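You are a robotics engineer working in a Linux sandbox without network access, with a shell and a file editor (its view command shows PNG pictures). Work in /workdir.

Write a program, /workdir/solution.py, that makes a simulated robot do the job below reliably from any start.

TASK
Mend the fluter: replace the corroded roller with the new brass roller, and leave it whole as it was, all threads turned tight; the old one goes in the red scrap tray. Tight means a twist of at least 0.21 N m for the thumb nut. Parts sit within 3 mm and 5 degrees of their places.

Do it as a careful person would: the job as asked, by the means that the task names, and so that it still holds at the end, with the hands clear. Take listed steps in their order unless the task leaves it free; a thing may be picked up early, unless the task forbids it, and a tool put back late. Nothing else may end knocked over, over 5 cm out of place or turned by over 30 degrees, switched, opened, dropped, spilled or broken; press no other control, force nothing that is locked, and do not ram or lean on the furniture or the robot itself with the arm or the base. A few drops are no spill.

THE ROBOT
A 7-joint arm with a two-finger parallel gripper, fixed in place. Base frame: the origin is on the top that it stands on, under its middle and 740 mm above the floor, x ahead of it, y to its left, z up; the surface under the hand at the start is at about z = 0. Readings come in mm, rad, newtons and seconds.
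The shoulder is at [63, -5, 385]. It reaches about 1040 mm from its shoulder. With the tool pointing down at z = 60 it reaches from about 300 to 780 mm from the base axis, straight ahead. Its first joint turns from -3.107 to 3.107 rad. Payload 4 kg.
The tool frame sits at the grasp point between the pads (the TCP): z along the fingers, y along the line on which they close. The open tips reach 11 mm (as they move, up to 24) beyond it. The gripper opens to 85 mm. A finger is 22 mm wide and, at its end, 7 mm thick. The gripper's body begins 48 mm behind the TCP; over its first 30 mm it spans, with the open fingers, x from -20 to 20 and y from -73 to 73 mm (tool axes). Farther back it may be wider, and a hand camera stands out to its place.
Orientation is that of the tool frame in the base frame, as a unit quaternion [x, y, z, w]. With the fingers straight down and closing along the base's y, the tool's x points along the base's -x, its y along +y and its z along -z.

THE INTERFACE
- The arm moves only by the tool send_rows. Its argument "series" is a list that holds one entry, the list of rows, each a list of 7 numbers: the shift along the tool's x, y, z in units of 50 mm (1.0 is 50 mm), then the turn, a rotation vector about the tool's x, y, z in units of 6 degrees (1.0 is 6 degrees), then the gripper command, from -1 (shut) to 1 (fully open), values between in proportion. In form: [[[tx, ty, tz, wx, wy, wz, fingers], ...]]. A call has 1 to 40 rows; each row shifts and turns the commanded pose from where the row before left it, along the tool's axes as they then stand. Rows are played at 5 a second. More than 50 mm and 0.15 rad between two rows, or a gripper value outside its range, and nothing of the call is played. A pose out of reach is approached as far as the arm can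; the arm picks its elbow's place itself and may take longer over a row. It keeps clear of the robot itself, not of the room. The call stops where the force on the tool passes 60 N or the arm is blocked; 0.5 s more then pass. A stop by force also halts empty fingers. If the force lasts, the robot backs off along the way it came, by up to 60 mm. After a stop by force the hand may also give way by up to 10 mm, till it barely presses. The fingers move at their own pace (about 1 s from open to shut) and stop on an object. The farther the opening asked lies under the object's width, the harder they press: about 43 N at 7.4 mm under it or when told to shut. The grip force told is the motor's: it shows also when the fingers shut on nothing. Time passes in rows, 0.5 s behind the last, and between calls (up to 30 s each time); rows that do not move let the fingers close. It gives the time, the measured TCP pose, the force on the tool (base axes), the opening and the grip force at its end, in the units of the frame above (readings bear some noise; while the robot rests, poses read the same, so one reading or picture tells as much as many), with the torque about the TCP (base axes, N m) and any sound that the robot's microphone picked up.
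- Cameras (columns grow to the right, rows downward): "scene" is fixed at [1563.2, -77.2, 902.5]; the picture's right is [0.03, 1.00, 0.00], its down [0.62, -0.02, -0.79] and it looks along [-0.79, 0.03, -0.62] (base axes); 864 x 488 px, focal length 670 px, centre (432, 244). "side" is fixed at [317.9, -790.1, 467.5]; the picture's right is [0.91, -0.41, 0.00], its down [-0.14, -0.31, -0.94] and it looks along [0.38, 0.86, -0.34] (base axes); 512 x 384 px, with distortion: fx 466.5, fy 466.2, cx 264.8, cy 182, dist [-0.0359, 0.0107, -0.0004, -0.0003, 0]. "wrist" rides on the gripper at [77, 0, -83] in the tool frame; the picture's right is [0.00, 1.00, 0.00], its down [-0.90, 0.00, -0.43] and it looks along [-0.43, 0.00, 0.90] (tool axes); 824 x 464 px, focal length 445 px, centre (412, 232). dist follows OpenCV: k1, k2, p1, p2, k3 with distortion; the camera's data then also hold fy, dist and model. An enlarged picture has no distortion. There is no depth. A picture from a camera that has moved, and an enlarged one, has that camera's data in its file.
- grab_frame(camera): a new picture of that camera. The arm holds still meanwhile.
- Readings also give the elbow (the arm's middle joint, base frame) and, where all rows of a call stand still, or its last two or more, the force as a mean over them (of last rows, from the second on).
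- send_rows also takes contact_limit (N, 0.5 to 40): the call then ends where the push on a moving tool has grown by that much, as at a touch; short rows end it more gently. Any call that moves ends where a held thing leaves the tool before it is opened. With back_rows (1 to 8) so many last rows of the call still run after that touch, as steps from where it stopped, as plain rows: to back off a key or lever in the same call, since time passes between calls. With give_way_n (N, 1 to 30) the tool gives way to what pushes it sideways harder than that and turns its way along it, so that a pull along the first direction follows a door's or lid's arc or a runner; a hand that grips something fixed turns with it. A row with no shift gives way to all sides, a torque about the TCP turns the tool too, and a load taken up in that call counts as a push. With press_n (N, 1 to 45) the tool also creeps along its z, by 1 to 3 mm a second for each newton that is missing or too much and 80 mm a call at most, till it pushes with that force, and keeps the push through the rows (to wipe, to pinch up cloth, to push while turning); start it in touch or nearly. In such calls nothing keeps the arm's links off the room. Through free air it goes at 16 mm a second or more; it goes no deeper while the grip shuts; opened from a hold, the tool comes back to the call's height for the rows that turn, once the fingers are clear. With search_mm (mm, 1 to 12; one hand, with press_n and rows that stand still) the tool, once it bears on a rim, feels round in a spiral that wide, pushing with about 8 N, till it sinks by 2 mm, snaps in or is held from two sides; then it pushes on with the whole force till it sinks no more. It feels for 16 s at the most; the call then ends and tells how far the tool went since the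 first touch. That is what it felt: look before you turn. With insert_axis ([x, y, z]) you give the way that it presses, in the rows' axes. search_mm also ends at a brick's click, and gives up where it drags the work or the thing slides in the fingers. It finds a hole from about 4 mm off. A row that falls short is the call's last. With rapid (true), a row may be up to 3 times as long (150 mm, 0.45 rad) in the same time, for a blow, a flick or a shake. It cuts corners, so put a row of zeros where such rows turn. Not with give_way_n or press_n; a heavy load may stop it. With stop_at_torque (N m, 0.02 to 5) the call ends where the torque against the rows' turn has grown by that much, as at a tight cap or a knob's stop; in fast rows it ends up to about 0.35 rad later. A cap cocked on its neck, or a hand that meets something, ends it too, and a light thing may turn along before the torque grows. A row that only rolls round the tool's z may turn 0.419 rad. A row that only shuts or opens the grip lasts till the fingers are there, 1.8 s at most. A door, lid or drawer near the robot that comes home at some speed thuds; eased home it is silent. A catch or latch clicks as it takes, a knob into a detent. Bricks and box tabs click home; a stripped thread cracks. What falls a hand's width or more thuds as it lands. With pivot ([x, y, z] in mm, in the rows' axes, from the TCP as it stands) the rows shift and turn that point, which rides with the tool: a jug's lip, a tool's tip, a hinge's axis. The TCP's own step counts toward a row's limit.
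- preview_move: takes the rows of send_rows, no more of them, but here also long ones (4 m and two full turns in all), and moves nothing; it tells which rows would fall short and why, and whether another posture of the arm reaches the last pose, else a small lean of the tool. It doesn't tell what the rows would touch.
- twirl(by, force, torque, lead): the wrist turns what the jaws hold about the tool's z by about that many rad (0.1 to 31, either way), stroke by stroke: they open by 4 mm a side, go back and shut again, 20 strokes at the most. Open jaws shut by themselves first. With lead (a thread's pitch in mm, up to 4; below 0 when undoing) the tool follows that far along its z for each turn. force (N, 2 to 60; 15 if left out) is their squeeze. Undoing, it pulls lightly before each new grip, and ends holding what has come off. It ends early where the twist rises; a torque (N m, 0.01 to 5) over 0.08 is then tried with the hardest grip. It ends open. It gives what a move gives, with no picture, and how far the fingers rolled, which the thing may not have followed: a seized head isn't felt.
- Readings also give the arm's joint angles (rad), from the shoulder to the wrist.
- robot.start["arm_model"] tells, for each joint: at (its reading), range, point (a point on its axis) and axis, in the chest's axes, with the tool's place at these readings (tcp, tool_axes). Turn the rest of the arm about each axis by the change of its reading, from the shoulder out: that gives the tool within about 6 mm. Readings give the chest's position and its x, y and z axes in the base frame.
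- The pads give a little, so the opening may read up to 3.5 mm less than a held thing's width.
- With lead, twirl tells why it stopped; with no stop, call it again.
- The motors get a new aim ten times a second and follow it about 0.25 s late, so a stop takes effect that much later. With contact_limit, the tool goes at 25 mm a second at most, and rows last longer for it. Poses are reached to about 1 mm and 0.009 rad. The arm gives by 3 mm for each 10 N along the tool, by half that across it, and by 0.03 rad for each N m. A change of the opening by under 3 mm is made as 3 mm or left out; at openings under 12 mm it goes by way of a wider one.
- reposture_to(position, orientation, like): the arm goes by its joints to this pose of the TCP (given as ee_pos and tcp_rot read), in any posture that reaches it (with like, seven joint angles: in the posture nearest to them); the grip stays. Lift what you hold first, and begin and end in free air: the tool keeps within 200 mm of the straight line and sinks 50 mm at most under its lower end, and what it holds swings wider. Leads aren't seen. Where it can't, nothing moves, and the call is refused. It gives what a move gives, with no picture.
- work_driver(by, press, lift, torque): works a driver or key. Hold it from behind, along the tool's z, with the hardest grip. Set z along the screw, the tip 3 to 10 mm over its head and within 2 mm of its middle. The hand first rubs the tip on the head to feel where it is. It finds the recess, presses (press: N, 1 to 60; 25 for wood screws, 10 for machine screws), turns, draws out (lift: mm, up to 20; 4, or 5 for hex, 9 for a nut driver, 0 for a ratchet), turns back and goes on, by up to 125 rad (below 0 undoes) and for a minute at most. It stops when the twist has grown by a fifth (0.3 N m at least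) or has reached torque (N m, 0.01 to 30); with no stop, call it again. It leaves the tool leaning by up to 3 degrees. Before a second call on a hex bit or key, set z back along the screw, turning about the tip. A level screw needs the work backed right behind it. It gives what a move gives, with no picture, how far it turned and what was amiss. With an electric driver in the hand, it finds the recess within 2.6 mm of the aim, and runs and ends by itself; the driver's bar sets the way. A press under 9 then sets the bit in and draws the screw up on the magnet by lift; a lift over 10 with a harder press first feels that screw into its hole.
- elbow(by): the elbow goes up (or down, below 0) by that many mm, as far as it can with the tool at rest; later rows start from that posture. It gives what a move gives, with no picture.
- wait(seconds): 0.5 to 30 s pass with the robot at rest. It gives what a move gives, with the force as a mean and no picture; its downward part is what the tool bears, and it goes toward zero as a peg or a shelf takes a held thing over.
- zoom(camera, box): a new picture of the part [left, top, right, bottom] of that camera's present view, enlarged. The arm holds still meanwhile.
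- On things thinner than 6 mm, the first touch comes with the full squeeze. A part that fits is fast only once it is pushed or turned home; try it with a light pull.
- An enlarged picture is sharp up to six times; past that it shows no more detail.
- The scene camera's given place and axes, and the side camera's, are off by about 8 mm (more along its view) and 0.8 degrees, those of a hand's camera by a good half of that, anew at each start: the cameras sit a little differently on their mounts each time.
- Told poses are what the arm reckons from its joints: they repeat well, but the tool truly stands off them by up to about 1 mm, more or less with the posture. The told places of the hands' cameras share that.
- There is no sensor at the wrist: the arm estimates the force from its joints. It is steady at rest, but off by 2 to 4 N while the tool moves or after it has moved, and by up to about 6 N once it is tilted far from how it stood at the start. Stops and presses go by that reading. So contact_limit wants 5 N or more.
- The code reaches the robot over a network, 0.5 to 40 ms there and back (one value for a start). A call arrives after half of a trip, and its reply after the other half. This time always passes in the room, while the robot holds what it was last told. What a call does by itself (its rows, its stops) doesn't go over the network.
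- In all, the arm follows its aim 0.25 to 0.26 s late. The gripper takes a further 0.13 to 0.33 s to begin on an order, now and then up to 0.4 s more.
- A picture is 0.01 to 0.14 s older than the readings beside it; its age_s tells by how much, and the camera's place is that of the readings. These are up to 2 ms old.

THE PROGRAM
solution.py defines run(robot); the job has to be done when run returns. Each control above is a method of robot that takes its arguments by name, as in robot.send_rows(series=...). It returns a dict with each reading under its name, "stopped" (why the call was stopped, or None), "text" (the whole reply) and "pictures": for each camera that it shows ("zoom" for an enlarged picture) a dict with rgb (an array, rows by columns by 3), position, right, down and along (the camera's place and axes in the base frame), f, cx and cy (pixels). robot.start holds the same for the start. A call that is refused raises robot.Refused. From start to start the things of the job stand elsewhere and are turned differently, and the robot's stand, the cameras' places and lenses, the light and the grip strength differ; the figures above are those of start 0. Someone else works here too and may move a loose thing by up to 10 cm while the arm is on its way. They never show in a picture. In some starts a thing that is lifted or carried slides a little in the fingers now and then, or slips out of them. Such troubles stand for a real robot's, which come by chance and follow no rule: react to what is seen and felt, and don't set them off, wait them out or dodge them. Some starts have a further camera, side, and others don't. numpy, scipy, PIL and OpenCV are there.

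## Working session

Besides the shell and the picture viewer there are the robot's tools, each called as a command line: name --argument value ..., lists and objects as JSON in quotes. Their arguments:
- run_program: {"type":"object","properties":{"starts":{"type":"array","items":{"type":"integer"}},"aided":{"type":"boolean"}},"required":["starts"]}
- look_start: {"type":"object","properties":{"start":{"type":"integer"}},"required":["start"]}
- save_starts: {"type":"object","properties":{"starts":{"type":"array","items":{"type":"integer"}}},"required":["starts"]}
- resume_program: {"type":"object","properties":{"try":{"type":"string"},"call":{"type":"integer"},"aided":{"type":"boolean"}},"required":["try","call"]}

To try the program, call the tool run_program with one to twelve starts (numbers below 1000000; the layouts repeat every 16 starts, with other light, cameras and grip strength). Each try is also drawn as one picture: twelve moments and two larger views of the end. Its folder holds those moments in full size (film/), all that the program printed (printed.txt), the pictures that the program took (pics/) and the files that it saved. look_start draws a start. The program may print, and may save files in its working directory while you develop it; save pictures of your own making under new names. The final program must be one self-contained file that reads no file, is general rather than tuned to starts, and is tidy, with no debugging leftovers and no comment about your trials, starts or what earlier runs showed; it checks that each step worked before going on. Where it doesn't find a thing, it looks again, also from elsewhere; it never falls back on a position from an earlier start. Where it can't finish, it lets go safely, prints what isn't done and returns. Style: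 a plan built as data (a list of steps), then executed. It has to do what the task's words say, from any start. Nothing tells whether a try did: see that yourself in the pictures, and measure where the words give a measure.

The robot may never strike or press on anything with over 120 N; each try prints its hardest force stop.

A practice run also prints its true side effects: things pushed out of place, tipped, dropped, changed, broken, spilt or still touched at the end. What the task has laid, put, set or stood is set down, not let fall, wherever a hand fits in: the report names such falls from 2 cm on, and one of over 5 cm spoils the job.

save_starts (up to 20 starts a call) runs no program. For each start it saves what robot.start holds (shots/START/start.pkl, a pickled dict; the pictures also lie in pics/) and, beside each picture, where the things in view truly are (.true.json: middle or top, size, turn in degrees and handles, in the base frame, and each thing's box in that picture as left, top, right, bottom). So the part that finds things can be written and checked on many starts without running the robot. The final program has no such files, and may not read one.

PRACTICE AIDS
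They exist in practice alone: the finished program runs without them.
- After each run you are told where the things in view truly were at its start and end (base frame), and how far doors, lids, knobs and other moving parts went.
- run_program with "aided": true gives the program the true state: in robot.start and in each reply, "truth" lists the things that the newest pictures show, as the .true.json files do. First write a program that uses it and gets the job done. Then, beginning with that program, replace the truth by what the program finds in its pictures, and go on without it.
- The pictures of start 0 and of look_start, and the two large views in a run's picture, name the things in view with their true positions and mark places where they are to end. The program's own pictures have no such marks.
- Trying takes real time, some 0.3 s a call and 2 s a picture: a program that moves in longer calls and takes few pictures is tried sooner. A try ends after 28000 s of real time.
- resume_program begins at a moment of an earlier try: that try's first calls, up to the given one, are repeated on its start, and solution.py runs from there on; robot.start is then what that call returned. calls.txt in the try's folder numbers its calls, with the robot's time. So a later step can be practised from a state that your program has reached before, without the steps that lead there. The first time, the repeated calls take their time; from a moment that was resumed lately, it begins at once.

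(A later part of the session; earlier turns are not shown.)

```bash
cd /workdir; cat dev/p2_shapes.py dev/p3_fit.py
```

```text
# ----------------------------------------------------------------------------------------------
# Shapes of the things. Board axes: x along the fluter toward its knob, z up from the table top.
# ----------------------------------------------------------------------------------------------


class Solid:
    """A box, or a cylinder about the given axis, whose ribs may stand out in its outline.

    A hole shows only its upper rim and hides nothing.
    """

    def __init__(self, centre, size, axis=None, edges=True, hole=False, ribs=0.0):
        self.centre = np.array(centre, float)
        self.half = np.array(size, float) / 2
        self.axis, self.edges, self.hole, self.ribs = axis, edges, hole, ribs

    def core(self):
        """Points all through the solid's inside."""
        return self.centre + self.half * grid(span(0.7, 0.1), span(0.7, 0.14))[:, :3, 3]

    def outline(self, eye, spacing):
        """Points on the edges that face the eye, and the edges' directions there."""
        eye = eye - self.centre
        parts = self.box_edges(eye, spacing) if self.axis is None else self.cylinder_edges(eye, spacing)
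        parts = list(parts) or [(np.zeros((0, 3)), np.zeros((0, 3)))]
        return np.vstack([p for p, _ in parts]) + self.centre, np.vstack([d for _, d in parts])

    def straight(self, through, axis, spacing):
        count = max(1, int(2 * self.half[axis] / spacing))
        direction = np.eye(3)[axis]
        along = (np.arange(count) + 1.0) / (count + 1) * 2 - 1
        return through + np.outer(along * self.half[axis], direction), np.tile(direction, (count, 1))

    def box_edges(self, eye, spacing):
        for axis in range(3):
            a, b = (axis + 1) % 3, (axis + 2) % 3
            for side_a, side_b in ((1, 1), (1, -1), (-1, 1), (-1, -1)):
                if side_a * eye[a] > self.half[a] or side_b * eye[b] > self.half[b]:
                    through = np.zeros(3)
                    through[a], through[b] = side_a * self.half[a], side_b * self.half[b]
                    yield self.straight(through, axis, spacing)

    def cylinder_edges(self, eye, spacing):
        axis, a, b = np.roll(np.eye(3), -self.axis, axis=0)
        radius, half = self.half @ a, self.half @ axis
        angles = np.linspace(0, 2 * np.pi, max(12, int(2 * np.pi * radius / spacing)), endpoint=False)
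        outward = np.outer(np.cos(angles), a) + np.outer(np.sin(angles), b)
        for side in (1, -1):
            shown = (side * (eye @ axis) > half) | ((outward @ eye > radius) & (not self.hole))
            yield (radius * outward + side * half * axis)[shown], np.cross(axis, outward)[shown]
        distance, radius = np.hypot(eye @ a, eye @ b), radius + self.ribs
        if distance > radius and not self.hole:
            for side in (1, -1):
                angle = np.arctan2(eye @ b, eye @ a) + side * np.arccos(radius / distance)
                yield self.straight(radius * (np.cos(angle) * a + np.sin(angle) * b), self.axis, spacing)

    def entry(self, starts, ends, margin=0.0):
        """The share of each segment at which it enters the solid, grown by the margin; 1 where it does not."""
        starts, ways = np.broadcast_to(starts - self.centre, ends.shape), ends - starts + 1e-9
        half = np.maximum(self.half + margin, 0.01)
        near, far = (-half - starts) / ways, (half - starts) / ways
        enter, leave = np.minimum(near, far).max(axis=1), np.maximum(near, far).min(axis=1)
        if self.axis is not None:
            across = [k for k in range(3) if k != self.axis]
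            s, w = starts[:, across], ways[:, across]
            a, b, c = (w * w).sum(1), (s * w).sum(1), (s * s).sum(1) - half[across[0]] ** 2
            root = np.sqrt(np.maximum(b * b - a * c, 0))
            enter, leave = np.maximum(enter, (-b - root) / a), np.minimum(leave, (-b + root) / a)
        enter = np.maximum(enter, 0)
        return np.where(enter < np.minimum(leave, 1), enter, 1.0)


class Line:
    """A single straight edge that hides nothing."""

    edges = hole = True

    def __init__(self, start, end):
        self.start, self.way = np.array(start, float), np.subtract(end, start, dtype=float)

    def outline(self, eye, spacing):
        count = max(1, int(length(self.way) / spacing))
        shares = (np.arange(count) + 0.5) / count
        return self.start + np.outer(shares, self.way), np.tile(self.way / length(self.way), (count, 1))


def block(x, y, bottom, top, size_x, size_y, **more):
    return Solid((x, y, (bottom + top) / 2), (size_x, size_y, top - bottom), **more)


def disc(x, y, bottom, top, diameter, **more):
    return block(x, y, bottom, top, diameter, diameter, axis=2, **more)


def shaft(left, right, diameter, **more):
    return Solid(((left + right) / 2, 0, 0), (right - left, diameter, diameter), axis=0, **more)


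class Body:
    """A rigid thing. Its pose is in the base frame, or in the tool's frame while it is held."""

    def __init__(self, name, solids, held=False):
        self.name, self.solids, self.held = name, solids, held
        self.pose = np.eye(4)

    def outline(self, eye, spacing):
        parts = [s.outline(eye, spacing) for s in self.solids if s.edges]
        return np.vstack([p for p, _ in parts]), np.vstack([d for _, d in parts])

    def skin(self):
        """Points all over the body."""
        eyes = 1e4 * grid((-1, 1), (-1, 0, 1), (-1, 0, 1))[:, :3, 3]
        return np.vstack([solid.outline(eye, 4.0)[0] for eye in eyes for solid in self.solids
                          if isinstance(solid, Solid)])

    def crosses(self, starts, ends, margin):
        hit = np.zeros(len(ends), bool)
        for solid in self.solids:
            if not solid.hole:
                hit |= solid.entry(starts, ends, margin) < 1
        return hit

    def contains(self, points, margin):
        points = carry(inverse(self.pose), points)
        return self.crosses(points, points + 0.01, margin)


MAT, MAT_SIZE, MAT_MIDDLE = 9.0, (720.0, 310.0), -15.0
STUDS = ((55.0, -17.0), (-55.0, 17.0))
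STUD_TOP = 111.0
CRADLES = {"new": (225.0, -5.0), "left": (-235.0, 95.0), "right": (225.0, 95.0)}
BARS = (-235.0, -5.0)


def board_solids():
    solids = [block(0, MAT_MIDDLE, 0, MAT, *MAT_SIZE)]
    for side in (1, -1):
        solids += [block(side * 83, y, MAT, 16, 24, 8) for y in (55, -55)]
        solids += [block(side * 100, 0, MAT, 16, 8, 24), block(BARS[0] + side * 30, BARS[1], MAT, 25.5, 10, 70)]
        for x, y in CRADLES.values():
            solids.append(block(x + side * 56, y, MAT, 29, 10, 24))
            solids += [block(x + side * 56, y + prong, 29, 39.5, 10, 7) for prong in (8.5, -8.5)]
    return solids


def stud_solids(x=0.0, y=0.0):
    return [disc(x, y, 90, STUD_TOP - 1.2, 8), disc(x, y, STUD_TOP - 1.2, STUD_TOP, 6)]


def frame_solids():
    solids = [block(0, 0, MAT, 21, 190, 100)]
    for x, y in STUDS:
        solids += [block(x, 0, 21, 42, 16, 56, edges=False)] + stud_solids(x, y)
        solids += [block(x, cheek, 21, 90, 16, 23.2) for cheek in (16.3, -16.3)]
    return solids


def roller_solids(knob=False):
    """Origin in the middle of the fluted part."""
    right = [shaft(45.2, 72.7, 8), shaft(72.7, 86, 39.4, ribs=0.2)] if knob else [shaft(45.2, 67, 8)]
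    return [shaft(-45.2, 45.2, 25.6, ribs=1.05), shaft(-67, -45.2, 8)] + right


def yoke_solids():
    """Origin in the middle of the upper face."""
    return [block(0, 0, -9, 0, 144, 54)] + [disc(x, y, -9, 0, 10.2, hole=True) for x, y in STUDS] \
        + [disc(x, 0, -21.5, -9, 7, edges=False) for x, _ in STUDS]


def nut_solids():
    """Origin in the middle of the upper face."""
    return [disc(0, 0, -9, 0, 29.2, ribs=0.3), disc(0, 0, -14, 0, 8.4, hole=True), disc(0, 0, -14, -9, 15)]


def tray_solids():
    """Origin under the middle of the floor; the round corners are left out."""
    solids = [block(0, 0, 0, 4, 172, 78, edges=False)]
    for side in (1, -1):
        solids += [block(0, side * 39, 0, 26, 172, 3, edges=False), block(side * 86, 0, 0, 26, 3, 78, edges=False)]
        for x, y, z in ((87.5, 40.5, 0.5), (89, 41, 25.5)):
            solids += [Line((-82, side * y, z), (82, side * y, z)), Line((side * x, -34, z), (side * x, 34, z))]
    return solids


def hand_solids(opening):
    """The edges of the pads, and rough hulls of fingers, gripper and camera, in the tool's axes."""
    tip, solids = tip_reach(opening), []
    for side in (1, -1):
        inner, outer = side * (opening / 2 + 0.35), side * (opening / 2 + 7.2)
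        solids += [Line((-11, inner, tip - 36), (-11, inner, tip - 6)), Line((-5, inner, tip), (5, inner, tip)),
                   Line((9.7, inner + side, tip - 1.3), (9.7, outer - side, tip - 1.3)),
                   Line((11, outer, tip - 36), (11, outer, tip - 5)),
                   Line((11, inner + 2 * side, tip - 37.5), (11, outer - side, tip - 37.5)),
                   block(0, side * (opening / 2 + 3.5), tip - 38, tip + 0.5, 23, 8.5, edges=False),
                   block(0, side * (opening / 2 + 11), tip - 60, tip - 8, 18, 9, edges=False),
                   block(0, side * (opening / 4 + 35), tip - 75, tip - 38, 40, 50 - opening / 4, edges=False)]
    return solids + [block(0, 0, -120, -46, 44, 146, edges=False)]


@lru_cache
def hand_undersides(opening):
    """Points on the faces of the hand that lead as it comes in along its axis, in the tool's axes."""
    profile = np.array([(0, 0, 10), (7, 0, 10), (13, 4, 7), (16, 12, 7), (20, 20, 7), (25, 30, 7), (31, 39, 13),
                        (49 - opening / 4, 62, 13), (67 - opening / 2, 85, 13)])
    profile = np.vstack([np.linspace(a, b, 3, endpoint=False) for a, b in zip(profile, profile[1:])])
    finger = [(x, outward, back) for outward, back, half in profile for x in np.linspace(-half, half, 5)]
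    finger += product((-11, 11), (0, 7), range(2, 18, 3))
    fingers = [(x, side * (opening / 2 + outward), tip_reach(opening) - back)
               for x, outward, back in finger for side in (1, -1)]
    body = [(x, y, z) for x, z in ((-55, -76), (-38, -62), (-20, -48), (0, -48), (20, -48), (42, -67), (64, -86),
                                   (88, -72), (100, -96)) for y in np.linspace(-20, 20, 7)]
    wrist = [(50 * np.cos(angle), 50 * np.sin(angle), z)
             for angle in np.arange(16) * np.pi / 8 for z in range(-315, -100, 52)]
    return np.vstack([np.array(fingers + body + wrist) - (0, 0, back) for back in (0, APPROACH / 2, APPROACH)])


class Relief:
    """The height of the things' tops over each millimetre of the board, in two layers: under and over the eaves.

    The leaflet leans back behind the board; its foot is as near as the free point (base frame) lets it be.
    """

    CORNER, TOP, EAVES = np.array([520, 320]), 300.0, 86.0

    def __init__(self, board, bodies, free):
        self.to_grid = pose(*self.CORNER) @ inverse(board)
        x, y = np.indices(2 * self.CORNER) - self.CORNER[:, None, None]
        free_x, free_y, _ = carry(inverse(board), free)
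        foot = np.maximum(155, free_y + 3 - 0.2 * np.abs(x - free_x))
        self.heights = np.dstack([np.clip(2.0 * (y - foot), 0, 285) * (np.abs(x) < 330), np.zeros(x.shape)])
        for body in bodies:
            for solid in body.solids:
                if not solid.hole:
                    self.add(solid, self.to_grid @ body.pose)
        self.heights = cv2.GaussianBlur(self.heights, (0, 0), 1.0)

    def add(self, solid, place):
        middle, half = carry(place, solid.centre), np.abs(place[:3, :3]) @ solid.half
        low, high = (np.clip(end[:2], 0, 2 * self.CORNER).astype(int) for end in (middle - half, middle + half + 2))
        patch = self.heights[low[0]:high[0], low[1]:high[1], int(middle[2] - half[2] > self.EAVES)]
        cells = np.indices(patch.shape + (1,)).reshape(3, -1).T + (*low, 0)
        entry = solid.entry(carry(inverse(place), cells + (0, 0, self.TOP)), carry(inverse(place), cells))
        np.maximum(patch, self.TOP * (1 - entry).reshape(patch.shape), out=patch)

    def levels(self, points, place):
        """The heights of the points, given in the axes of that place, and of the two layers there."""
        points = carry(self.to_grid @ place, points)
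        cells = np.clip(np.rint(points[:, :2]).astype(int), 0, 2 * self.CORNER - 1)
        return points[:, 2], *self.heights[cells[:, 0], cells[:, 1]].T

    def depths(self, points, place):
        """How deep the points lie in other things."""
        own, lower, upper = self.levels(points, place)
        return np.maximum(lower - own, np.minimum(upper - own, own - self.EAVES))

    def overhangs(self, points, place):
        own, _, upper = self.levels(points, place)
        return ((own < self.EAVES) & (upper > 10)).any()

    def crowds(self, foot, reach):
        """Whether something stands up within that reach of the foot point (base frame)."""
        return self.depths(spots_round((0, 0, 3), reach, 5), pose(*foot)).max() > 0


def joined(name, bodies):
    """One rigid body from several that stand parallel, with the axes of the first."""
    whole = Body(name, [])
    for body in bodies:
        offset = (inverse(bodies[0].pose) @ body.pose)[:3, 3]
        for solid in copy.deepcopy(body.solids):
            solid.centre += offset
            whole.solids.append(solid)
    return whole

# ----------------------------------------------------------------------------------------------
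# Fitting shapes to the edges in pictures
# ----------------------------------------------------------------------------------------------

PIXEL_NOISE = 1.5
FAINTEST_EDGE = 2.5
FEWEST_POINTS = 14


class View:
    """One picture with its camera; for the hand's camera also the tool's pose and the fingers."""

    def __init__(self, picture, mount=None, opening=None):
        rgb = np.ascontiguousarray(picture["rgb"])
        self.f, self.centre = picture["f"], np.array([picture["cx"], picture["cy"]]) - 0.5
        if picture.get("dist") is not None:
            lens = np.array([[self.f, 0, self.centre[0]], [0, picture.get("fy", self.f), self.centre[1]], [0, 0, 1]])
            rgb = cv2.undistort(rgb, lens, np.array(picture["dist"], float), None,
                                np.array([[self.f, 0, self.centre[0]], [0, self.f, self.centre[1]], [0, 0, 1]]))
        self.image = cv2.GaussianBlur(rgb.astype(np.float32), (0, 0), 0.7)
        self.told = told_camera(picture)
        self.camera, self.tool, self.fingers = self.told, None, None
        self.edge_maps, self.novelty = {}, 1.0
        if mount is not None:
            self.tool = self.told @ inverse(mount)
            self.fingers = Body("fingers", hand_solids(opening), held=True)

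    def halved(self):
        """The view at half the size, in which flutes and knurls close to the camera blur into outlines."""
        small = copy.copy(self)
        small.image = cv2.GaussianBlur(cv2.resize(self.image, None, fx=0.5, fy=0.5, interpolation=cv2.INTER_AREA),
                                       (0, 0), 0.6)
        small.f, small.centre, small.edge_maps = self.f / 2, (self.centre + 0.5) / 2 - 0.5, {}
        return small

    def beside(self, bodies):
        """The view with the edges of these bodies faded out of its edge maps."""
        rest = copy.copy(self)
        rest.edge_maps, rest.novelty = {}, np.ones(self.image.shape[:2], np.float32)
        for body in bodies:
            _, _, pixels, normals = self.outline(body, bodies)
            for pixel, along in zip(pixels, 4 * normals[:, ::-1] * (1, -1)):
                cv2.line(rest.novelty, *np.rint([pixel - along, pixel + along]).astype(int).tolist(), 0.3, 4)
        return rest

    def place_of(self, body):
        return self.tool @ body.pose if body.held else body.pose

    def project(self, points, body_pose=np.eye(4)):
        seen = carry(inverse(self.camera) @ body_pose, points)
        return seen[..., :2] / np.maximum(seen[..., 2:], 1.0) * self.f + self.centre

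    def inside(self, pixels, border=3):
        height, width = self.image.shape[:2]
        return ((pixels > border) & (pixels < np.array([width, height]) - 1 - border)).all(axis=-1)

    def colours(self, pixels):
        pixels = pixels.astype(np.float32)
        return cv2.remap(self.image, pixels[..., 0], pixels[..., 1], cv2.INTER_LINEAR,
                         borderMode=cv2.BORDER_REPLICATE)

    def unhidden(self, points, others):
        """Which points (base frame) lie in the picture and behind none of the bodies."""
        shown = self.inside(self.project(points))
        for other in list(others) + [self.fingers] * (self.fingers is not None):
            to_other = inverse(self.place_of(other))
            shown[shown] = ~other.crosses(carry(to_other, self.camera[:3, 3]), carry(to_other, points[shown]), -0.35)
        return shown

    def outline(self, body, others):
        """The body's visible edge points and directions (its own axes), and their pixels and normals."""
        place = self.place_of(body)
        eye = carry(inverse(place), self.camera[:3, 3])
        points, directions = body.outline(eye, 6.0 * min(length(eye), 400.0) / self.f)
        shown = self.inside(self.project(points, place)) if body is self.fingers else \
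            self.unhidden(carry(place, points), [body] + [o for o in others if o is not body])
        points, directions = points[shown], directions[shown]
        pixels = self.project(points, place)
        along = self.project(points + 0.1 * directions, place) - pixels
        clear = length(along) > 0.025 * self.f / length(points - eye)
        along = along[clear] / length(along[clear])[:, None]
        return points[clear], directions[clear], pixels[clear], along[:, ::-1] * (1, -1)

    def edges_near(self, pixels, normals, reach):
        """For each pixel the offset along its normal to the likeliest edge, and that edge's strength."""
        if len(pixels) == 0:
            return np.zeros(0), np.zeros(0)
        offsets = np.arange(-reach - 1.5, reach + 1.51, 0.5)
        line = pixels[:, None] + offsets[None, :, None] * normals[:, None]
        along = (normals[:, ::-1] * (1, -1))[:, None]
        profile = np.mean([self.colours(line + k * along) for k in (-2, -1, 0, 1, 2)], axis=0)
        slope = length(profile[:, 2:] - profile[:, :-2]) / np.sqrt(3)
        before, here, after = slope[:, :-2], slope[:, 1:-1], slope[:, 2:]
        offsets = offsets[2:-2]
        merit = np.sqrt(np.minimum(here, 30)) * np.exp(-0.5 * (offsets / reach) ** 2)
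        merit *= (here >= before) & (here > after) & (here > FAINTEST_EDGE)
        best = np.arange(len(pixels)), merit.argmax(axis=1)
        fine = 0.25 * (after[best] - before[best]) / np.maximum(2 * here[best] - before[best] - after[best], 1e-3)
        return offsets[best[1]] + np.clip(fine, -0.25, 0.25), here[best] * (merit[best] > 0)

    def support(self, body, others):
        """The share of the body's visible edges that the picture shows; a body all but hidden gets none."""
        _, directions, pixels, normals = self.outline(body, others)
        if len(pixels) < FEWEST_POINTS:
            return 0.0
        offsets, strengths = self.edges_near(pixels, normals, 2.0)
        return float(balanced(directions) @ (np.minimum(strengths / 6, 1) * np.clip(2.2 - np.abs(offsets), 0, 1)))

    def exposure(self, body, others):
        """The share of the body's outline that nothing else hides."""
        eye = carry(inverse(body.pose), self.camera[:3, 3])
        return self.unhidden(carry(body.pose, body.outline(eye, 4.0)[0]), [o for o in others if o is not body]).mean()

    def edge_map(self, slack):
        """For each of eight directions, how clear an edge runs that way within slack pixels."""
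        if slack not in self.edge_maps:
            dx, dy = (cv2.Sobel(self.image, cv2.CV_32F, *order, scale=0.25) for order in ((1, 0), (0, 1)))
            xx, yy, xy = (dx * dx).mean(axis=2), (dy * dy).mean(axis=2), (dx * dy).mean(axis=2)
            strength, direction = np.sqrt(xx + yy), 0.5 * np.arctan2(-2 * xy, yy - xx)
            clearness = self.novelty * strength ** 2 / (strength ** 2 + 12.0 ** 2)
            window = cv2.getStructuringElement(cv2.MORPH_ELLIPSE, (2 * slack + 1,) * 2)
            maps = [cv2.dilate(clearness * np.clip(5 * np.cos(2 * (direction - k * np.pi / 8)) - 3.6, 0, 1), window)
                    for k in range(8)]
            self.edge_maps[slack] = np.pad(maps, ((0, 0), (1, 1), (1, 1)), constant_values=0.3).astype(np.float32)
        return self.edge_maps[slack]

    def likeness(self, points, directions, places, slack):
        """For each place (base frame), how well the picture shows the edge points there."""
        maps, weights, scores = self.edge_map(slack), balanced(directions), []
        for first in range(0, len(places), 4000):
            seen = (inverse(self.camera) @ places[first:first + 4000]).astype(np.float32)
            x, y, z = (seen[:, :3, :3] @ points.T.astype(np.float32) + seen[:, :3, 3:]).transpose(1, 0, 2)
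            dx, dy, dz = (seen[:, :3, :3] @ directions.T.astype(np.float32)).transpose(1, 0, 2)
            x, y = x / np.maximum(z, 1), y / np.maximum(z, 1)
            slot = np.rint(np.arctan2(dy - y * dz, dx - x * dz) * (8 / np.pi)).astype(int) % 8
            columns = np.clip(x * self.f + (self.centre[0] + 1.5), 0, maps.shape[2] - 1).astype(int)
            rows = np.clip(y * self.f + (self.centre[1] + 1.5), 0, maps.shape[1] - 1).astype(int)
            scores.append(maps[slot, rows, columns] @ weights)
        return np.concatenate(scores)

    def slack_for(self, place, step):
        """The pixels that half a step of a search makes at that place."""
        return int(np.clip(round(0.5 * step * self.f / length(place[:3, 3] - self.camera[:3, 3])), 1, 12))


def balanced(directions):
    """Weights that let the edges along a body count as much as those across it."""
    along = np.abs(directions[:, 0]) > 0.7
    weights = 1 / (np.where(along, along.sum(), (~along).sum()) + 4.0)
    return weights / weights.sum()


def told_camera(picture):
    matrix = np.eye(4)
    axes = np.column_stack([picture["right"], picture["down"], picture["along"]])
    matrix[:3, :3] = Rotation.from_matrix(axes).as_matrix()
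    matrix[:3, 3] = picture["position"]
    return matrix


def leverage(frame, points, pulls):
    """How the residuals change as the frame moves and turns in its own axes with the points fixed to it."""
    points, pulls = carry(inverse(frame), points), pulls @ frame[:3, :3]
    return np.hstack([pulls, np.cross(points, pulls)])


def fit(views, loose, others, reaches=(6, 4, 2.5, 2), mount_error=None, fingers=False):
    """Moves the loose bodies, given as {body: (expected pose, spread of its six freedoms)}, onto the edges.

    With mount_error, the hand camera's error on its mount is fitted too, and returned.
    """
    calibrating = mount_error is not None
    slots = {body: slice(6 * k, 6 * k + 6) for k, body in enumerate(loose)}
    spreads = [spread for _, spread in loose.values()]
    slack = {view: np.eye(4) for view in views}
    if calibrating:
        spreads += [[5, 5, 5, 0.01, 0.01, 0.01]] + [[0.3, 0.3, 0.3, 1e-3, 1e-3, 1e-3]] * len(views)
        slots.update({key: slice(6 * k, 6 * k + 6) for k, key in enumerate(["mount", *views], len(loose))})
    stiffness = 1 / np.concatenate(spreads).astype(float) ** 2
    for reach in reaches:
        matches = []
        for view in views:
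            for body in list(loose) + [view.fingers] * fingers:
                points, _, pixels, normals = view.outline(body, others)
                offsets, strengths = view.edges_near(pixels, normals, reach)
                weights = np.minimum(strengths / 10, 1)
                matches.append((view, body, points, normals, (pixels * normals).sum(1) + offsets, weights))
        for _ in range(4):
            drift = [change_from(expected, body.pose) for body, (expected, _) in loose.items()]
            if calibrating:
                drift += [change_from(np.eye(4), m) for m in (mount_error, *slack.values())]
            normal, push = np.diag(stiffness), -stiffness * np.concatenate(drift)
            for view, body, points, normals, targets, weights in matches:
                place = view.place_of(body) if body.held else slack[view] @ body.pose
                points = carry(place, points)
                pixels = view.project(points)
                misses = (pixels * normals).sum(1) - targets
                depths = carry(inverse(view.camera), points)[:, 2:]
                outward = ((pixels - view.centre) * normals).sum(1, keepdims=True)
                pulls = np.hstack([view.f * normals, -outward]) / depths @ view.camera[:3, :3].T
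                slopes = np.zeros((len(points), len(stiffness)))
                if body in slots:
                    slopes[:, slots[body]] = leverage(place, points, pulls)
                if calibrating:
                    slopes[:, slots["mount"]] = -leverage(view.camera, points, pulls)
                    slopes[:, slots[view]] = leverage(slack[view], points, pulls) * (not body.held)
                trust = weights / (1 + (misses / (0.35 * reach)) ** 2) ** 2 / PIXEL_NOISE ** 2
                normal += slopes.T @ (slopes * trust[:, None])
                push -= slopes.T @ (misses * trust)
            change = np.linalg.solve(normal, push)
            for body in loose:
                body.pose = nudged(body.pose, change[slots[body]])
            if calibrating:
                mount_error = nudged(mount_error, change[slots["mount"]])
                for view in views:
                    slack[view] = nudged(slack[view], change[slots[view]])
                    view.camera = view.told @ mount_error
    return mount_error


def peaks(poses, scores, points, apart, count):
    """The best poses, no two of which put the points at nearly the same places."""
    order = np.argsort(-scores)[:3000]
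    corners = points[:: max(1, len(points) // 8)]
    places = corners @ poses[order, :3, :3].transpose(0, 2, 1) + poses[order, None, :3, 3]
    found = []
    while len(order) and len(found) < count:
        found.append(poses[order[0]])
        other = length(places - places[0]).max(axis=1) > apart
        order, places = order[other], places[other]
    return found


def locate(view, body, others, reach, spread, step=1.5):
    """Searches round the body's pose, so far in each freedom, and fits it. Returns the support."""
    start = body.pose
    points, directions, _, _ = view.outline(body, others)
    if len(points) < FEWEST_POINTS:
        return 0.0
    steps = [step] * 3 + [step / max(length(points).max(), 30.0)] * 3
    poses = start @ grid(*[span(*pair) for pair in zip(reach, steps)])
    places = view.tool @ poses if body.held else poses
    scores = view.likeness(points, directions, places, view.slack_for(view.place_of(body), step))
    scores -= 0.002 * length(poses[:, :3, 3] - start[:3, 3])
    results = []
    for candidate in [start] + peaks(poses, scores, points, 1.5 * step, 5):
        body.pose = candidate
        fit([view], {body: (candidate, spread)}, others, (4, 2.5, 2))
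        results.append((view.support(body, others), body.pose))
    support, body.pose = max(results, key=lambda result: result[0])
    return support


def sightings(view, body, spots, yaws, step, count, lie=np.eye(4)):
    """The likeliest poses of the body, lying that way at one of the spots and turned by one of the yaws."""
    upward = lie[2, :3]
    points, directions = body.outline(1e4 * upward, 2.0)
    level = np.flatnonzero(np.abs(directions @ upward) < 0.9)
    level = level[::max(1, len(level) // 70)]
    points, directions = points[level], directions[level]
    spots = spots[view.inside(view.project(spots))]
    if len(spots) == 0:
        return []
    poses = np.tile(grid(yaw=yaws) @ lie, (len(spots), 1, 1))
    poses[:, :3, 3] += np.repeat(spots, len(yaws), axis=0)
    slack = view.slack_for(flat(*np.median(spots, axis=0)), 1.4 * step)
    clutter = view.likeness(points, np.cross(directions, upward), poses, slack)
    return peaks(poses, view.likeness(points, directions, poses, slack) - 0.7 * clutter, points, 4 * step, count)


def triangulate(views, body, sighting, rises, slopes):
    """Of the poses that look like the sighting from the last view, the one that all views show best."""
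    eye, ends = views[-1].camera[:3, 3], carry(sighting, [(-45, 0, 0), (45, 0, 0)])
    levels = np.reshape([ends[:, 2] + rise + slope * np.array([-45, 45]) for rise in rises for slope in slopes],
                        (-1, 2, 1))
    ends = eye + (ends - eye) * (levels - eye[2]) / (ends[:, 2:] - eye[2])
    way = ends[:, 1] - ends[:, 0]
    roll = np.full(len(way), np.arctan2(sighting[2, 1], sighting[2, 2]))
    turns = np.column_stack([roll, -np.arcsin(way[:, 2] / length(way)), np.arctan2(way[:, 1], way[:, 0])])
    poses = np.tile(np.eye(4), (len(way), 1, 1))
    poses[:, :3, :3], poses[:, :3, 3] = Rotation.from_euler("xyz", turns).as_matrix(), ends.mean(axis=1)
    scores = -0.05 * np.abs(turns[:, 1])
    for view in views:
        points, directions = body.outline(carry(inverse(sighting), view.camera[:3, 3]), 4.0)
        scores += view.likeness(points, directions, poses, 2)
    return poses[scores.argmax()]


def best_shifted(views, body, others, starts, count):
    """Shifts each start to where all views show the body best. Returns the best few."""
    shifts, results = grid(span(15, 2.5), span(15, 2.5), span(9, 3)), []
    for body.pose in starts:
        poses = shifts @ body.pose
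        outlines = [view.outline(body, others)[:2] for view in views]
        scores = np.sum([view.likeness(*outline, poses, 2) if len(outline[0]) >= FEWEST_POINTS
                         else np.full(len(poses), 0.3) for view, outline in zip(views, outlines)], axis=0)
        results.append((scores.max(), poses[scores.argmax()]))
    return [found for _, found in sorted(results, key=lambda result: -result[0])[:count]]
```

```bash
cd /workdir; cat dev/p4_bench.py
```

```text
# ----------------------------------------------------------------------------------------------
# The bench: what stands where, as far as the cameras have shown it
# ----------------------------------------------------------------------------------------------

SURELY_SEEN, CLEARLY_SEEN, BARELY_SEEN = 0.8, 0.68, 0.5
HOVER, RELEASE = 60.0, 7.0
TOPPLED, QUARTER = 0.9, np.pi / 2

# How far a fit may move a thing along and about its axes.
SEATED, LEVEL, TILTED = (3, 3, 0.2, 0.002, 0.002, 0.05), (3, 3, 3, 0.002, 0.002, 0.05), (3, 3, 3, 0.1, 0.1, 0.05)


def is_red(red, green, blue):
    return (red > 1.35 * green) & (blue > 0.8 * green)


def is_brass(red, green, blue):
    return (red > 0.95 * green) & (green > 0.5 * red) & ((blue < 0.5 * green) | (green > 190))


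def is_verdigris(red, green, blue):
    return green > 1.05 * red


def grips(below, shifts=(0,), lifts=(0,), pitches=(0,)):
    """Poses of the tool on a part whose origin lies so far under it, each with how much it is second best."""
    return [(pose(shift) @ pitched(pitch) @ hand_at(0, 0, below + lift, yaw),
             0.1 * abs(shift) + 0.4 * abs(lift) + 5 * abs(pitch))
            for shift in shifts for lift in lifts for pitch in pitches for yaw in (0, np.pi)]


def lying(height, roll=0.0, pitch=0.0):
    return grid(z=height, roll=roll, pitch=pitch)[0]


# width: between the fingers; twins: turns that leave the shape as it is; slopes: by how much its x may rise
# more or less; attitudes: how it may lie on a flat top or lean on the frame, and the yaws to be told apart.
Kind = namedtuple("Kind", "solids width grips twins slopes attitudes")
HALF_TURN, FULL_TURN = np.radians(np.arange(0, 180, 5)), np.radians(np.arange(0, 360, 5))
NUT_BELOW, NUT_HEIGHT, NUT_RIM = 12.0, 14.0, 9.0
NUT = Kind(nut_solids(), 29.4, grips(NUT_BELOW, span(5, 5), (0, 4), span(0.35, 0.35)), grid(yaw=HALF_TURN[::2]), [0],
           [(lying(NUT_HEIGHT), [0]), (lying(0, np.pi), [0]), (lying(14.6, np.pi / 2), FULL_TURN[::3])])
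YOKE = Kind(yoke_solids(), 54, grips(8, span(32, 16), (0, 4, 7), span(0.4, 0.4)), grid(), span(0.36, 0.06),
            [(lying(21.5), HALF_TURN), (lying(20.6, 0.49), FULL_TURN), (lying(0, np.pi), HALF_TURN),
             (lying(55, pitch=0.75), FULL_TURN), (lying(27, 1.3), FULL_TURN)])
ROLLER = Kind(roller_solids(), 25.4, grips(13, span(24, 12), (0, 5), span(0.4, 0.4)), grid(roll=span(0.4, 0.1)),
              span(0.36, 0.06), [(lying(13), HALF_TURN), (lying(48, pitch=0.75), FULL_TURN)])
KNOB_ROLLER = ROLLER._replace(solids=roller_solids(knob=True), attitudes=[
    (lying(15), FULL_TURN), (lying(70, pitch=0.75), FULL_TURN), (lying(48, pitch=-0.75), FULL_TURN)])
TRAY = Kind(tray_solids(), None, [], [], [0], [])


def rim_grips(tilt, left):
    """Grips across a nut that goes from one tilt to another: the tool about the rim's middle, width and penalty."""
    return [(pitched(lean - (tilt + left) / 2) @ hand_at(0, 0, tip_reach(NUT.width) - depth, yaw) @ pose(aside),
             NUT.width, 0.15 * abs(aside) - 0.3 * depth)
            for lean, yaw, aside, depth in product(span(0.34, 0.17), (0, np.pi), span(7.5, 3.75), (2.5, 4.5))
            if abs(lean) + abs(tilt - left) / 2 < 1]


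def face_grips():
    """The same for grips by the faces of a nut that stands on its rim."""
    return [(pose(z=-1.5) @ pitched(-QUARTER) @ pose(turn=(lean, 0, 0)) @ hand_at(0, 0, back, yaw) @ pose(aside),
             11.0, 0.15 * abs(aside) + 0.1 * back)
            for lean, yaw, aside, back in product(span(0.6, 0.3), (QUARTER, -QUARTER), span(8, 8), (20, 29))]


# on: the thing that it belongs to; hover: the height over it at which a part is clear of its rim;
# slack: how far a part may lie from its middle in each direction.
Seat = namedtuple("Seat", "on place hover slack")
YOKE_TOP, NUT_TIGHT, NUT_FREE = 99.0, 113.0, 121.0
SEATS = {
    "knob-side stud": Seat("frame", pose(*STUDS[0], NUT_FREE), 16, (3, 3, 11)),
    "far stud": Seat("frame", pose(*STUDS[1], NUT_FREE), 16, (3, 3, 11)),
    "top of the frame": Seat("frame", pose(0, 0, YOKE_TOP), 34, (3, 3, 3.5)),
    "upper bearings": Seat("frame", pose(0, 0, 72), 45, (3.5, 3, 3.5)),
    "lower bearings": Seat("frame", pose(0, 0, 46), 65, (3.5, 3, 3.5)),
    "scrap tray": Seat("tray", pose(0, 0, 17), 35, (28, 32, 6)),
    "bars": Seat("board", pose(*BARS, 34.5), 25, (20, 12, 5)),
    "spare's cradle": Seat("board", pose(*CRADLES["new"], 33), 28, (9, 4, 4)),
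    "left cradle": Seat("board", pose(*CRADLES["left"], 33), 28, (9, 4, 4)),
    "right cradle": Seat("board", pose(*CRADLES["right"], 33), 28, (9, 4, 4)),
    "knob-side mat": Seat("board", pose(45, 105, MAT + NUT_HEIGHT), 20, (30, 30, 5)),
    "far mat": Seat("board", pose(-45, 105, MAT + NUT_HEIGHT), 20, (30, 30, 5)),
}

# Which of a thing's solids has a telling colour, and the share of it that shows that colour at the least.
Tint = namedtuple("Tint", "solid test share")
BRASS = Tint(0, is_brass, 0.45)

# Each part's kind, its seats from the one at the start to the one where it is laid aside, and its tint.
PARTS = {
    "knob-side nut": (NUT, ("knob-side stud", "knob-side mat"), BRASS),
    "far nut": (NUT, ("far stud", "far mat"), BRASS),
    "yoke": (YOKE, ("top of the frame", "bars"), None),
    "top roller": (KNOB_ROLLER, ("upper bearings", "left cradle"), Tint(-1, is_red, 0.12)),
    "corroded roller": (ROLLER, ("lower bearings", "right cradle"), Tint(0, is_verdigris, 0.12)),
    "brass roller": (ROLLER, ("spare's cradle", "lower bearings", "spare's cradle"), BRASS),
}

Grasp = namedtuple("Grasp", "cost clash hand in_hand width opening")


class Part(Body):
    """A loose thing. It is missed when it has proved not to be at its pose."""

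    def __init__(self, name, kind, seats, tint):
        super().__init__(name, kind.solids)
        self.kind, self.seats, self.tint, self.points = kind, seats, tint, self.skin()
        self.seat, self.rest = seats[0], seats[-1]
        self.width, self.carried_at = kind.width, STUD_TOP + 38 if kind is NUT else TRAVEL_HEIGHT
        self.missed = self.hemmed_in = False
        self.tried_in_vain = []

    def doubt(self, place):
        """What speaks against a place at which the fingers have not got hold of the part."""
        return 0.08 * min(sum(length(place[:3, 3] - tried[:3, 3]) < 15 for tried in self.tried_in_vain), 2)


class Bench:
    def __init__(self, robot, arm):
        self.robot, self.arm = robot, arm
        self.board, self.frame = Body("board", board_solids()), Body("frame", frame_solids())
        self.tray = Part("tray", TRAY, (None,), Tint(0, is_red, 0.12))
        self.parts = [Part(name, *data) for name, data in PARTS.items()]
        self.bodies = [self.board, self.frame, self.tray] + self.parts
        self.named = {body.name: body for body in self.bodies}
        self.mounts, self.mount_error = [], np.eye(4)
        self.lay_out(np.eye(4))

    def lay_out(self, board):
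        """Assumes everything in its seat on a board at that pose."""
        self.board.pose = self.frame.pose = board
        self.tray.pose, self.tray.missed = board @ pose(170, -105, MAT), True
        for part in self.parts:
            part.pose = raised(self.seat_pose(part.seat), (NUT_TIGHT - NUT_FREE) * (part.kind is NUT))

    def seat_pose(self, seat):
        return self.named[SEATS[seat].on].pose @ SEATS[seat].place

    def sits(self, part, seat):
        """Whether the part, as last seen, lies in the seat."""
        ends = [(0, 0, 0)] if part.kind is NUT else [(-45, 0, 0), (45, 0, 0)]
        seen = carry(inverse(self.seat_pose(seat)) @ part.pose, ends)
        if part.kind is not KNOB_ROLLER:
            seen = seen[np.argsort(seen[:, 0])]
        return not part.held and tilt_of(part.pose) < 0.17 and (np.abs(seen - ends) < SEATS[seat].slack).all()

    def whole(self):
        """The board with the fluter on it as one body."""
        whole = joined("whole", [self.board, self.frame]
                       + [part for part in self.parts if part.seat and SEATS[part.seat].on == "frame"])
        whole.pose = self.board.pose
        return whole

    def known(self):
        return [body for body in self.bodies if not getattr(body, "missed", False)]

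    def look(self):
        """A picture of the hand's camera, taken once the arm has come to rest."""
        self.arm.rest()
        picture = self.robot.grab_frame(camera="wrist")["pictures"]["wrist"]
        self.mounts.append(change_from(np.eye(4), inverse(self.arm.pose) @ told_camera(picture)))
        view = View(picture, nudged(np.eye(4), np.median(self.mounts, axis=0)), self.arm.width)
        view.camera = view.told @ self.mount_error
        return view

    # The board and the hand's camera

    def board_guesses(self, camera):
        """Poses of the board that a fixed camera suggests, the likeliest first."""
        view = View(self.robot.grab_frame(camera=camera)["pictures"][camera])
        spots = spots_round(self.arm.shoulder * (1, 1, 0), 900, 10)
        spots = spots[view.inside(view.project(spots + (0, 0, 75)))]
        red, green, blue = view.colours(view.project(spots + (0, 0, 75))[None])[0].T
        spots = spots[(green > 1.15 * red + 3) & (green > 0.95 * blue)]
        mat, whole = Body("mat", [block(0, 0, 0, MAT, *MAT_SIZE)]), self.whole()
        guesses = []
        for found in sightings(view, mat, spots, np.radians(np.arange(0, 180, 2)), 14, 4):
            for turn in (0, np.pi):
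                whole.pose = found @ flat(0, 0, 0, turn) @ pose(0, -MAT_MIDDLE)
                fit([view], {whole: (whole.pose, (30, 30, 15, 0.02, 0.02, 0.1))}, [], (12, 8, 5, 3, 2))
                guesses.append((view.support(whole, []), flat(*whole.pose[:2, 3], 0, yaw_of(whole.pose))))
        return [guess for _, guess in sorted(guesses, key=lambda guess: -guess[0])]

    def survey(self, guess):
        """Measures the board near the guess, and with it how the hand's camera sits on its mount."""
        self.lay_out(guess)
        whole = self.whole()
        self.arm.travel(guess @ hand_at(0, -90, 340, -np.pi / 2), 340)
        view = self.look()
        locate(view, view.fingers, [], (12, 12, 12, 0, 0, 0), (5, 5, 5, 0.003, 0.003, 0.003))
        mount = inverse(view.tool) @ view.told
        self.mount_error = self.mount_error @ inverse(mount) @ inverse(view.fingers.pose) @ mount
        view.camera, view.fingers.pose = view.told @ self.mount_error, np.eye(4)
        if locate(view, whole, [], (60, 60, 0, 0, 0, 0.08), (10, 10, 3, 0.005, 0.005, 0.03), 4) < 0.6:
            return False
        whole.pose = flat(*whole.pose[:2, 3], 0, yaw_of(whole.pose))
        views = [view]
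        along = 0.0 if abs(self.arm.wrist_turn(whole.pose)) < np.pi / 2 else np.pi
        for station, opening in ((hand_at(0, 0, 220, -np.pi / 2), FULL_OPENING), (hand_at(0, 0, 200, along), 44)):
            self.arm.opening = opening
            self.arm.move(whole.pose @ station)
            views.append(self.look())
        self.mount_error = fit(views, {whole: (whole.pose, (5, 5, 0.1, 1e-4, 1e-4, 0.02))}, [],
                               (10, 7, 5, 3, 2.5, 2), self.mount_error, fingers=True)
        if np.mean([view.support(whole, []) for view in views]) < CLEARLY_SEEN:
            return False
        self.lay_out(flat(*whole.pose[:2, 3], 0, yaw_of(whole.pose)))
        self.spot(self.tray, views[1::-1])
        return True

    # Loose things

    def follow_frame(self, view):
        """The frame has a little play between its stops, and takes what sits in it along."""
        before = self.frame.pose
        if len(view.outline(self.frame, self.known())[0]) > 60:
            fit([view], {self.frame: (before, (0.4, 0.4, 0.05, 3e-4, 3e-4, 0.004))}, self.known(), (4, 2.5, 2))
        for part in self.parts:
            if not part.held and part.seat and SEATS[part.seat].on == "frame":
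                part.pose = self.frame.pose @ inverse(before) @ part.pose

    def evidence(self, thing, view):
        """How well the view shows the thing's edges at its pose, halved where the colour is not the thing's."""
        others = [body for body in self.known() if body is not thing]
        support = view.support(thing, others)
        if thing.tint is None:
            return support
        points = carry(thing.pose, thing.solids[thing.tint.solid].core())
        points = points[view.unhidden(points, others)]
        if len(points) < 30:
            return support
        share = thing.tint.test(*view.colours(view.project(points)[None])[0].T).mean()
        return support * np.interp(share / thing.tint.share, (0.25, 1), (0.5, 1))

    def settle(self, thing, view):
        """Fits a thing that lies near its pose. Returns the evidence for it."""
        if tilt_of(thing.pose) > TOPPLED:
            fit([view], {thing: (thing.pose, (1, 1, 1, 0.03, 0.03, 0.03))}, self.known())
        else:
            locate(view, thing, self.known(), (10, 10, 0, 0, 0, 0.0 if thing.kind is NUT else 0.1), SEATED)
        return self.evidence(thing, view)

    def overlaps(self, thing):
        """Whether the thing's pose is taken by another part."""
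        return any(length(other.pose[:3, 3] - thing.pose[:3, 3]) < 14 for other in self.parts
                   if other is not thing and not other.held and not other.missed)

    def guesses(self, thing, views):
        """Poses of a thing that may lie anywhere in the last view: on the table, on the frame or in between."""
        middle = np.append(carry(views[-1].tool, (-50, 0, 0))[:2], MAT)
        spots = spots_round(middle, 330 if thing is self.tray else 200, 5)
        if thing is self.tray:
            spots = spots[is_red(*views[-1].colours(views[-1].project(spots + (0, 0, 13))[None])[0].T)]
            return sightings(views[-1], thing, spots, HALF_TURN, 5, 6)
        x, y, _ = carry(inverse(self.board.pose), spots).T
        by_frame = spots[(np.abs(x) < 140) & (np.abs(y) < 90)]
        over_frame = spots[(np.abs(x) < 110) & (np.abs(y) < 55)]
        anywhere = np.vstack([spots[y < 215], over_frame + (0, 0, 40), over_frame + (0, 0, 80)])
        return [triangulate(views, thing, sighting, np.arange(0, 110, 3) + lie[2, 3] - sighting[2, 3], thing.kind.slopes)
                for lie, yaws in thing.kind.attitudes
                for sighting in sightings(views[-1], thing, by_frame if lie[2, 3] > 25 else anywhere, yaws, 5, 8, lie)]

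    def weigh(self, thing, views, guess, spread):
        """Fits the thing to the views from the guess. Returns the evidence, in full only from two views."""
        thing.pose = guess
        fit(views, {thing: (guess, spread)}, self.known())
        exposures = np.array([view.exposure(thing, self.known()) for view in views])
        evidence = exposures @ [self.evidence(thing, view) for view in views] / max(exposures.sum(), 1.3)
        return evidence * (not self.overlaps(thing)), thing.pose

    def fallen_poses(self, part, views):
        """Poses of a part that may lie any way up, with the evidence for each."""
        before, others = part.pose, [body for body in self.known() if body is not part]
        relief = Relief(self.board.pose, [body for body in others if not body.held], carry(self.board.pose, (0, 300, 0)))
        novel = [view.beside(others) for view in views]
        results = [self.weigh_fallen(part, views, relief, guess) for guess in self.guesses(part, novel) + [before]]
        scores, places = map(np.array, zip(*results))
        for place in peaks(places, scores, np.zeros((1, 3)), 15, 3):
            if part.kind is NUT:
                middle = pose(z=-NUT_HEIGHT / 2)
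                turns = [np.eye(4), FINGERS_DOWN, *grid(roll=np.pi / 2, yaw=FULL_TURN[::3]),
                         *grid(roll=(0.5, 1.0, 2.1, 2.6), yaw=FULL_TURN[::6])]
                starts = pose(*(place @ middle)[:3, 3]) @ turns @ inverse(middle)
            else:
                starts = place @ grid(roll=span(0.3, 0.3) if part.kind is YOKE else 0, pitch=span(0.24, 0.12),
                                      yaw=span(0.08, 0.08))
            results += [self.weigh_fallen(part, views, relief, guess)
                        for guess in best_shifted(novel, part, others, starts, 4)]
        return results

    def weigh_fallen(self, part, views, relief, guess):
        """The same for a part that may lie tilted, though lying level is the likelier."""
        evidence, found = self.weigh(part, views, guess, TILTED)
        results = [(evidence - 0.04, found)]
        if evidence > BARELY_SEEN and abs(found[2, 2]) > 0.95:
            level = flat(*found[:3, 3], yaw_of(found)) @ (FINGERS_DOWN if found[2, 2] < 0 else np.eye(4))
            results.append(self.weigh(part, views, level, LEVEL))
        return max(((evidence - self.unlikeliness(part, relief, found), found) for evidence, found in results),
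                   key=lambda result: result[0])

    def unlikeliness(self, part, relief, place):
        """A part neither hangs in the air nor sinks into other things; this also tells which way up a nut lies."""
        depths, points = relief.depths(part.points, place), carry(place, part.points)
        sunk = np.median(depths[points[:, 2] < points[:, 2].min() + 1]) * (part.kind is NUT)
        others, core = [body for body in self.known() if body is not part], carry(place, part.solids[0].core())
        inside = sum(np.any([body.contains(some, margin) for body in others], axis=0).mean()
                     for some, margin in ((points, -3.5), (core, -1.0)))
        return 0.04 * (np.clip(-depths.max() - 2, 0, 6) + np.clip(sunk - 1.5, 0, 4)) + inside

    def spot(self, thing, views):
        """Searches the views for a thing that is not where it was. Returns the evidence for the likeliest pose."""
        before = thing.pose
        if thing is self.tray:
            results, places = [], self.guesses(thing, views) + [before]
        else:
            results, places = self.fallen_poses(thing, views), map(self.seat_pose, thing.seats)
        results += [self.weigh(thing, views, place, SEATED) for place in places]
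        evidence, found = max(((evidence - thing.doubt(found), found) for evidence, found in results),
                              key=lambda result: result[0])
        if thing.kind is not KNOB_ROLLER and found[:3, 0] @ before[:3, 0] < 0:
            found = found @ flat(0, 0, 0, np.pi)
        thing.missed = evidence < BARELY_SEEN
        thing.pose = before if thing.missed else found
        return evidence

    def lookouts(self, thing):
        """Poses from which the thing's surroundings are seen from several sides, and then the whole board."""
        x, y, _ = carry(inverse(self.board.pose), thing.pose[:3, 3])
        near = [hand_at(x + along, min(y + across, 110), 260, yaw)
                for along, across, yaw in ((-70, -70, -QUARTER), (70, -70, -QUARTER), (0, 0, 0), (0, 0, np.pi))]
        front = [hand_at(along, -90, 300, -QUARTER) for along in (300, 150, 0, -150, -300)]
        back = [hand_at(-60, 90, 260, np.pi), hand_at(60, 90, 260, 0)]
        return self.board.pose @ np.array(near + front + back)

    def sight(self, part, hand):
        """The share of the part that other things do not hide from the camera, with the hand there."""
        eye, points = carry(hand, np.median(self.mounts, axis=0)[:3]), carry(part.pose, part.points)
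        hidden = [body.crosses(carry(inverse(body.pose), eye), carry(inverse(body.pose), points), -2.0)
                  for body in self.known() if body is not part and not body.held]
        return 1 - np.any(hidden, axis=0).mean()

    def viewpoint(self, part):
        """The hand's pose and opening for a close look at the part, if possible right over its grasp."""
        if tilt_of(part.pose) < TOPPLED:
            grasp = self.grasp(part, part.pose, self.relief(part))
            hand = grasp.hand @ pose(z=-HOVER)
            if part.seat and self.sits(part, part.seat) or grasp.clash < 3 and self.sight(part, hand) > 0.7:
                return hand, grasp.opening
        hands = [hand_at(*part.pose[:2, 3], TRAVEL_HEIGHT, yaw) for yaw in FULL_TURN[::4]]
        return min(hands, key=lambda hand: self.arm.strain(hand) - 20 * self.sight(part, hand)), FULL_OPENING

    def measure_held(self, part, view):
        """Fits the part in the fingers, where it may have slid. Returns the support."""
        view, expected = view.halved(), part.pose
        fit([view], {part: (expected, (0.6, 0.3, 0.3, 0.003, 0.005, 0.003))}, [], (3, 2.5, 2))
        best, found = view.support(part, []), part.pose
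        for reach, step in (((9, 0, 9, 0, 0.25, 0), 1.5), ((30, 0, 18, 0, 0.7, 0), 2.0)):
            support = locate(view, part, [], reach, (2, 0.5, 2, 0.003, 0.04, 0.003), step)
            if support > best + 0.12:
                best, found = support, part.pose
            part.pose = found
            if best > CLEARLY_SEEN:
                break
        return best

    # Room for the hand

    def relief(self, part):
        """The relief of everything but the part."""
        points = carry(self.board.pose if part.held else part.pose, part.points)
        others = [body for body in self.known() if body is not part and not body.held]
        return Relief(self.board.pose, others, points[np.argmax(points @ self.board.pose[:3, 1])])

    def awkwardness(self, relief, hand, openings):
        """What speaks against having the hand there, and how deep it would be in other things."""
        clash = max(relief.depths(hand_undersides(opening), hand).max() for opening in openings)
        return 3 * max(clash + 1, 0) + self.arm.strain(hand) + 4 * length(hand[:2, 2]), clash

    def rate(self, relief, hand, in_hand, width, penalty=0.0):
        """The grasp with the hand there; the fingers open less where there is little room."""
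        choices = []
        for room, tightness in ((14, 0), (7, 2)):
            cost, clash = self.awkwardness(relief, hand, (width, width + room))
            choices.append(Grasp(cost + penalty + tightness, clash, hand, in_hand, width, width + room))
            if clash < -1:
                break
        return min(choices, key=lambda choice: choice.cost)

    def grasp(self, part, place, relief):
        """The best way to take the part at that place; a nut on its stud is gripped only squarely."""
        on_stud = part.kind is NUT and part.seat is not None and SEATS[part.seat].on == "frame"
        return min((self.rate(relief, twin @ grip, inverse(grip), part.kind.width, penalty)
                    for twin in place @ part.kind.twins for grip, penalty in part.kind.grips
                    if not (on_stud and penalty)), key=lambda choice: choice.cost)

    def release(self, part, seat):
        """The tool's pose that brings the held part into the seat."""
        shifts = grid(span(10, 10), span(10, 5), yaw=(0, np.pi)) if SEATS[seat].on == "tray" else grid()
        relief, openings = self.relief(part), (part.kind.width, part.kind.width + RELEASE)
        choices = [(self.seat_pose(seat) @ shift @ twin @ inverse(part.pose), 0.05 * length(shift[:3, 3]) - shift[0, 0])
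                   for shift in shifts for twin in part.kind.twins]
        return min(choices, key=lambda choice: self.awkwardness(relief, choice[0], openings)[0] + choice[1])[0]

    def way_out(self, part):
        """The level shift that best brings the part clear of what hems it in."""
        relief, choices = self.relief(part), []
        points = carry(part.pose, part.points)
        upright = part.pose if tilt_of(part.pose) < TOPPLED else pose(*points[:, :2].mean(axis=0), points[:, 2].max())
        for heading in yaw_of(part.pose) + np.arange(12) * np.pi / 6:
            way = np.array([np.cos(heading), np.sin(heading), 0])
            scrape = 0.0
            for distance in (13, 26, 39):
                shift = pose(*distance * way)
                scrape = max(scrape, *(relief.depths(points - back * way, shift).max() for back in (0, 6)))
                choices.append((self.grasp(part, shift @ upright, relief).cost + 5 * scrape + 0.1 * distance
                                + 50 * relief.overhangs(points, shift), distance * way))
        return min(choices, key=lambda choice: choice[0])[1]

    def turnover(self, nut):
        """A grasp and a release that bring a toppled nut a quarter turn nearer to upright, or first into the open."""
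        relief, tilt = self.relief(nut), tilt_of(nut.pose)
        quarters, points = round(tilt / QUARTER), carry(nut.pose, nut.points)
        foot = np.append(points[:, :2].mean(axis=0), points[:, 2].min())
        if not (nut.hemmed_in or relief.crowds(foot, 25) or abs(tilt - quarters * QUARTER) > 0.3):
            grasp, release = self.transfer(nut, quarters - 1, relief)
            if grasp.clash < 0:
                return grasp, release
        return self.transfer(nut, quarters, relief)

    def transfer(self, nut, quarters, relief):
        """A grasp and a release that leave the nut in the open, so many quarter turns from upright."""
        tilt, left, middle = tilt_of(nut.pose), quarters * QUARTER, pose(z=-NUT_RIM / 2)
        height = MAT + (NUT_HEIGHT - NUT_RIM / 2, NUT.width / 2, NUT_RIM / 2)[quarters]
        headings = yaw_of(self.board.pose) + FULL_TURN[::3] if tilt > 2.9 else [np.arctan2(*nut.pose[1::-1, 2])]
        starts = [flat(*(nut.pose @ middle)[:3, 3], heading) @ pitched(tilt) for heading in headings]
        ends = []
        for end in self.board.pose @ grid(span(90, 45), 105, height, 0, left, FULL_TURN[::6]):
            again = [raised(end @ pitched(-max(left - QUARTER / 2, 0)) @ hand_at(0, 0, 17, yaw), 10)
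                     for yaw in (0, np.pi)]
            ends.append((end, 50 * relief.crowds((*end[:2, 3], MAT), 30)
                         + min(self.awkwardness(relief, hand, [NUT.width])[0] for hand in again)))
        choices = []
        for grip, width, penalty in rim_grips(tilt, left) + face_grips() * (round(tilt / QUARTER) == quarters == 1):
            takes = [self.rate(relief, start @ grip, inverse(middle @ grip), width) for start in starts]
            puts = [(self.awkwardness(relief, end @ grip, [width])[0] + later, end @ grip) for end, later in ends]
            grasp, (cost, release) = min(takes, key=lambda take: take.cost), min(puts, key=lambda put: put[0])
            choices.append((grasp.cost + cost + penalty, grasp, release))
        return min(choices, key=lambda choice: choice[0])[1:]
```

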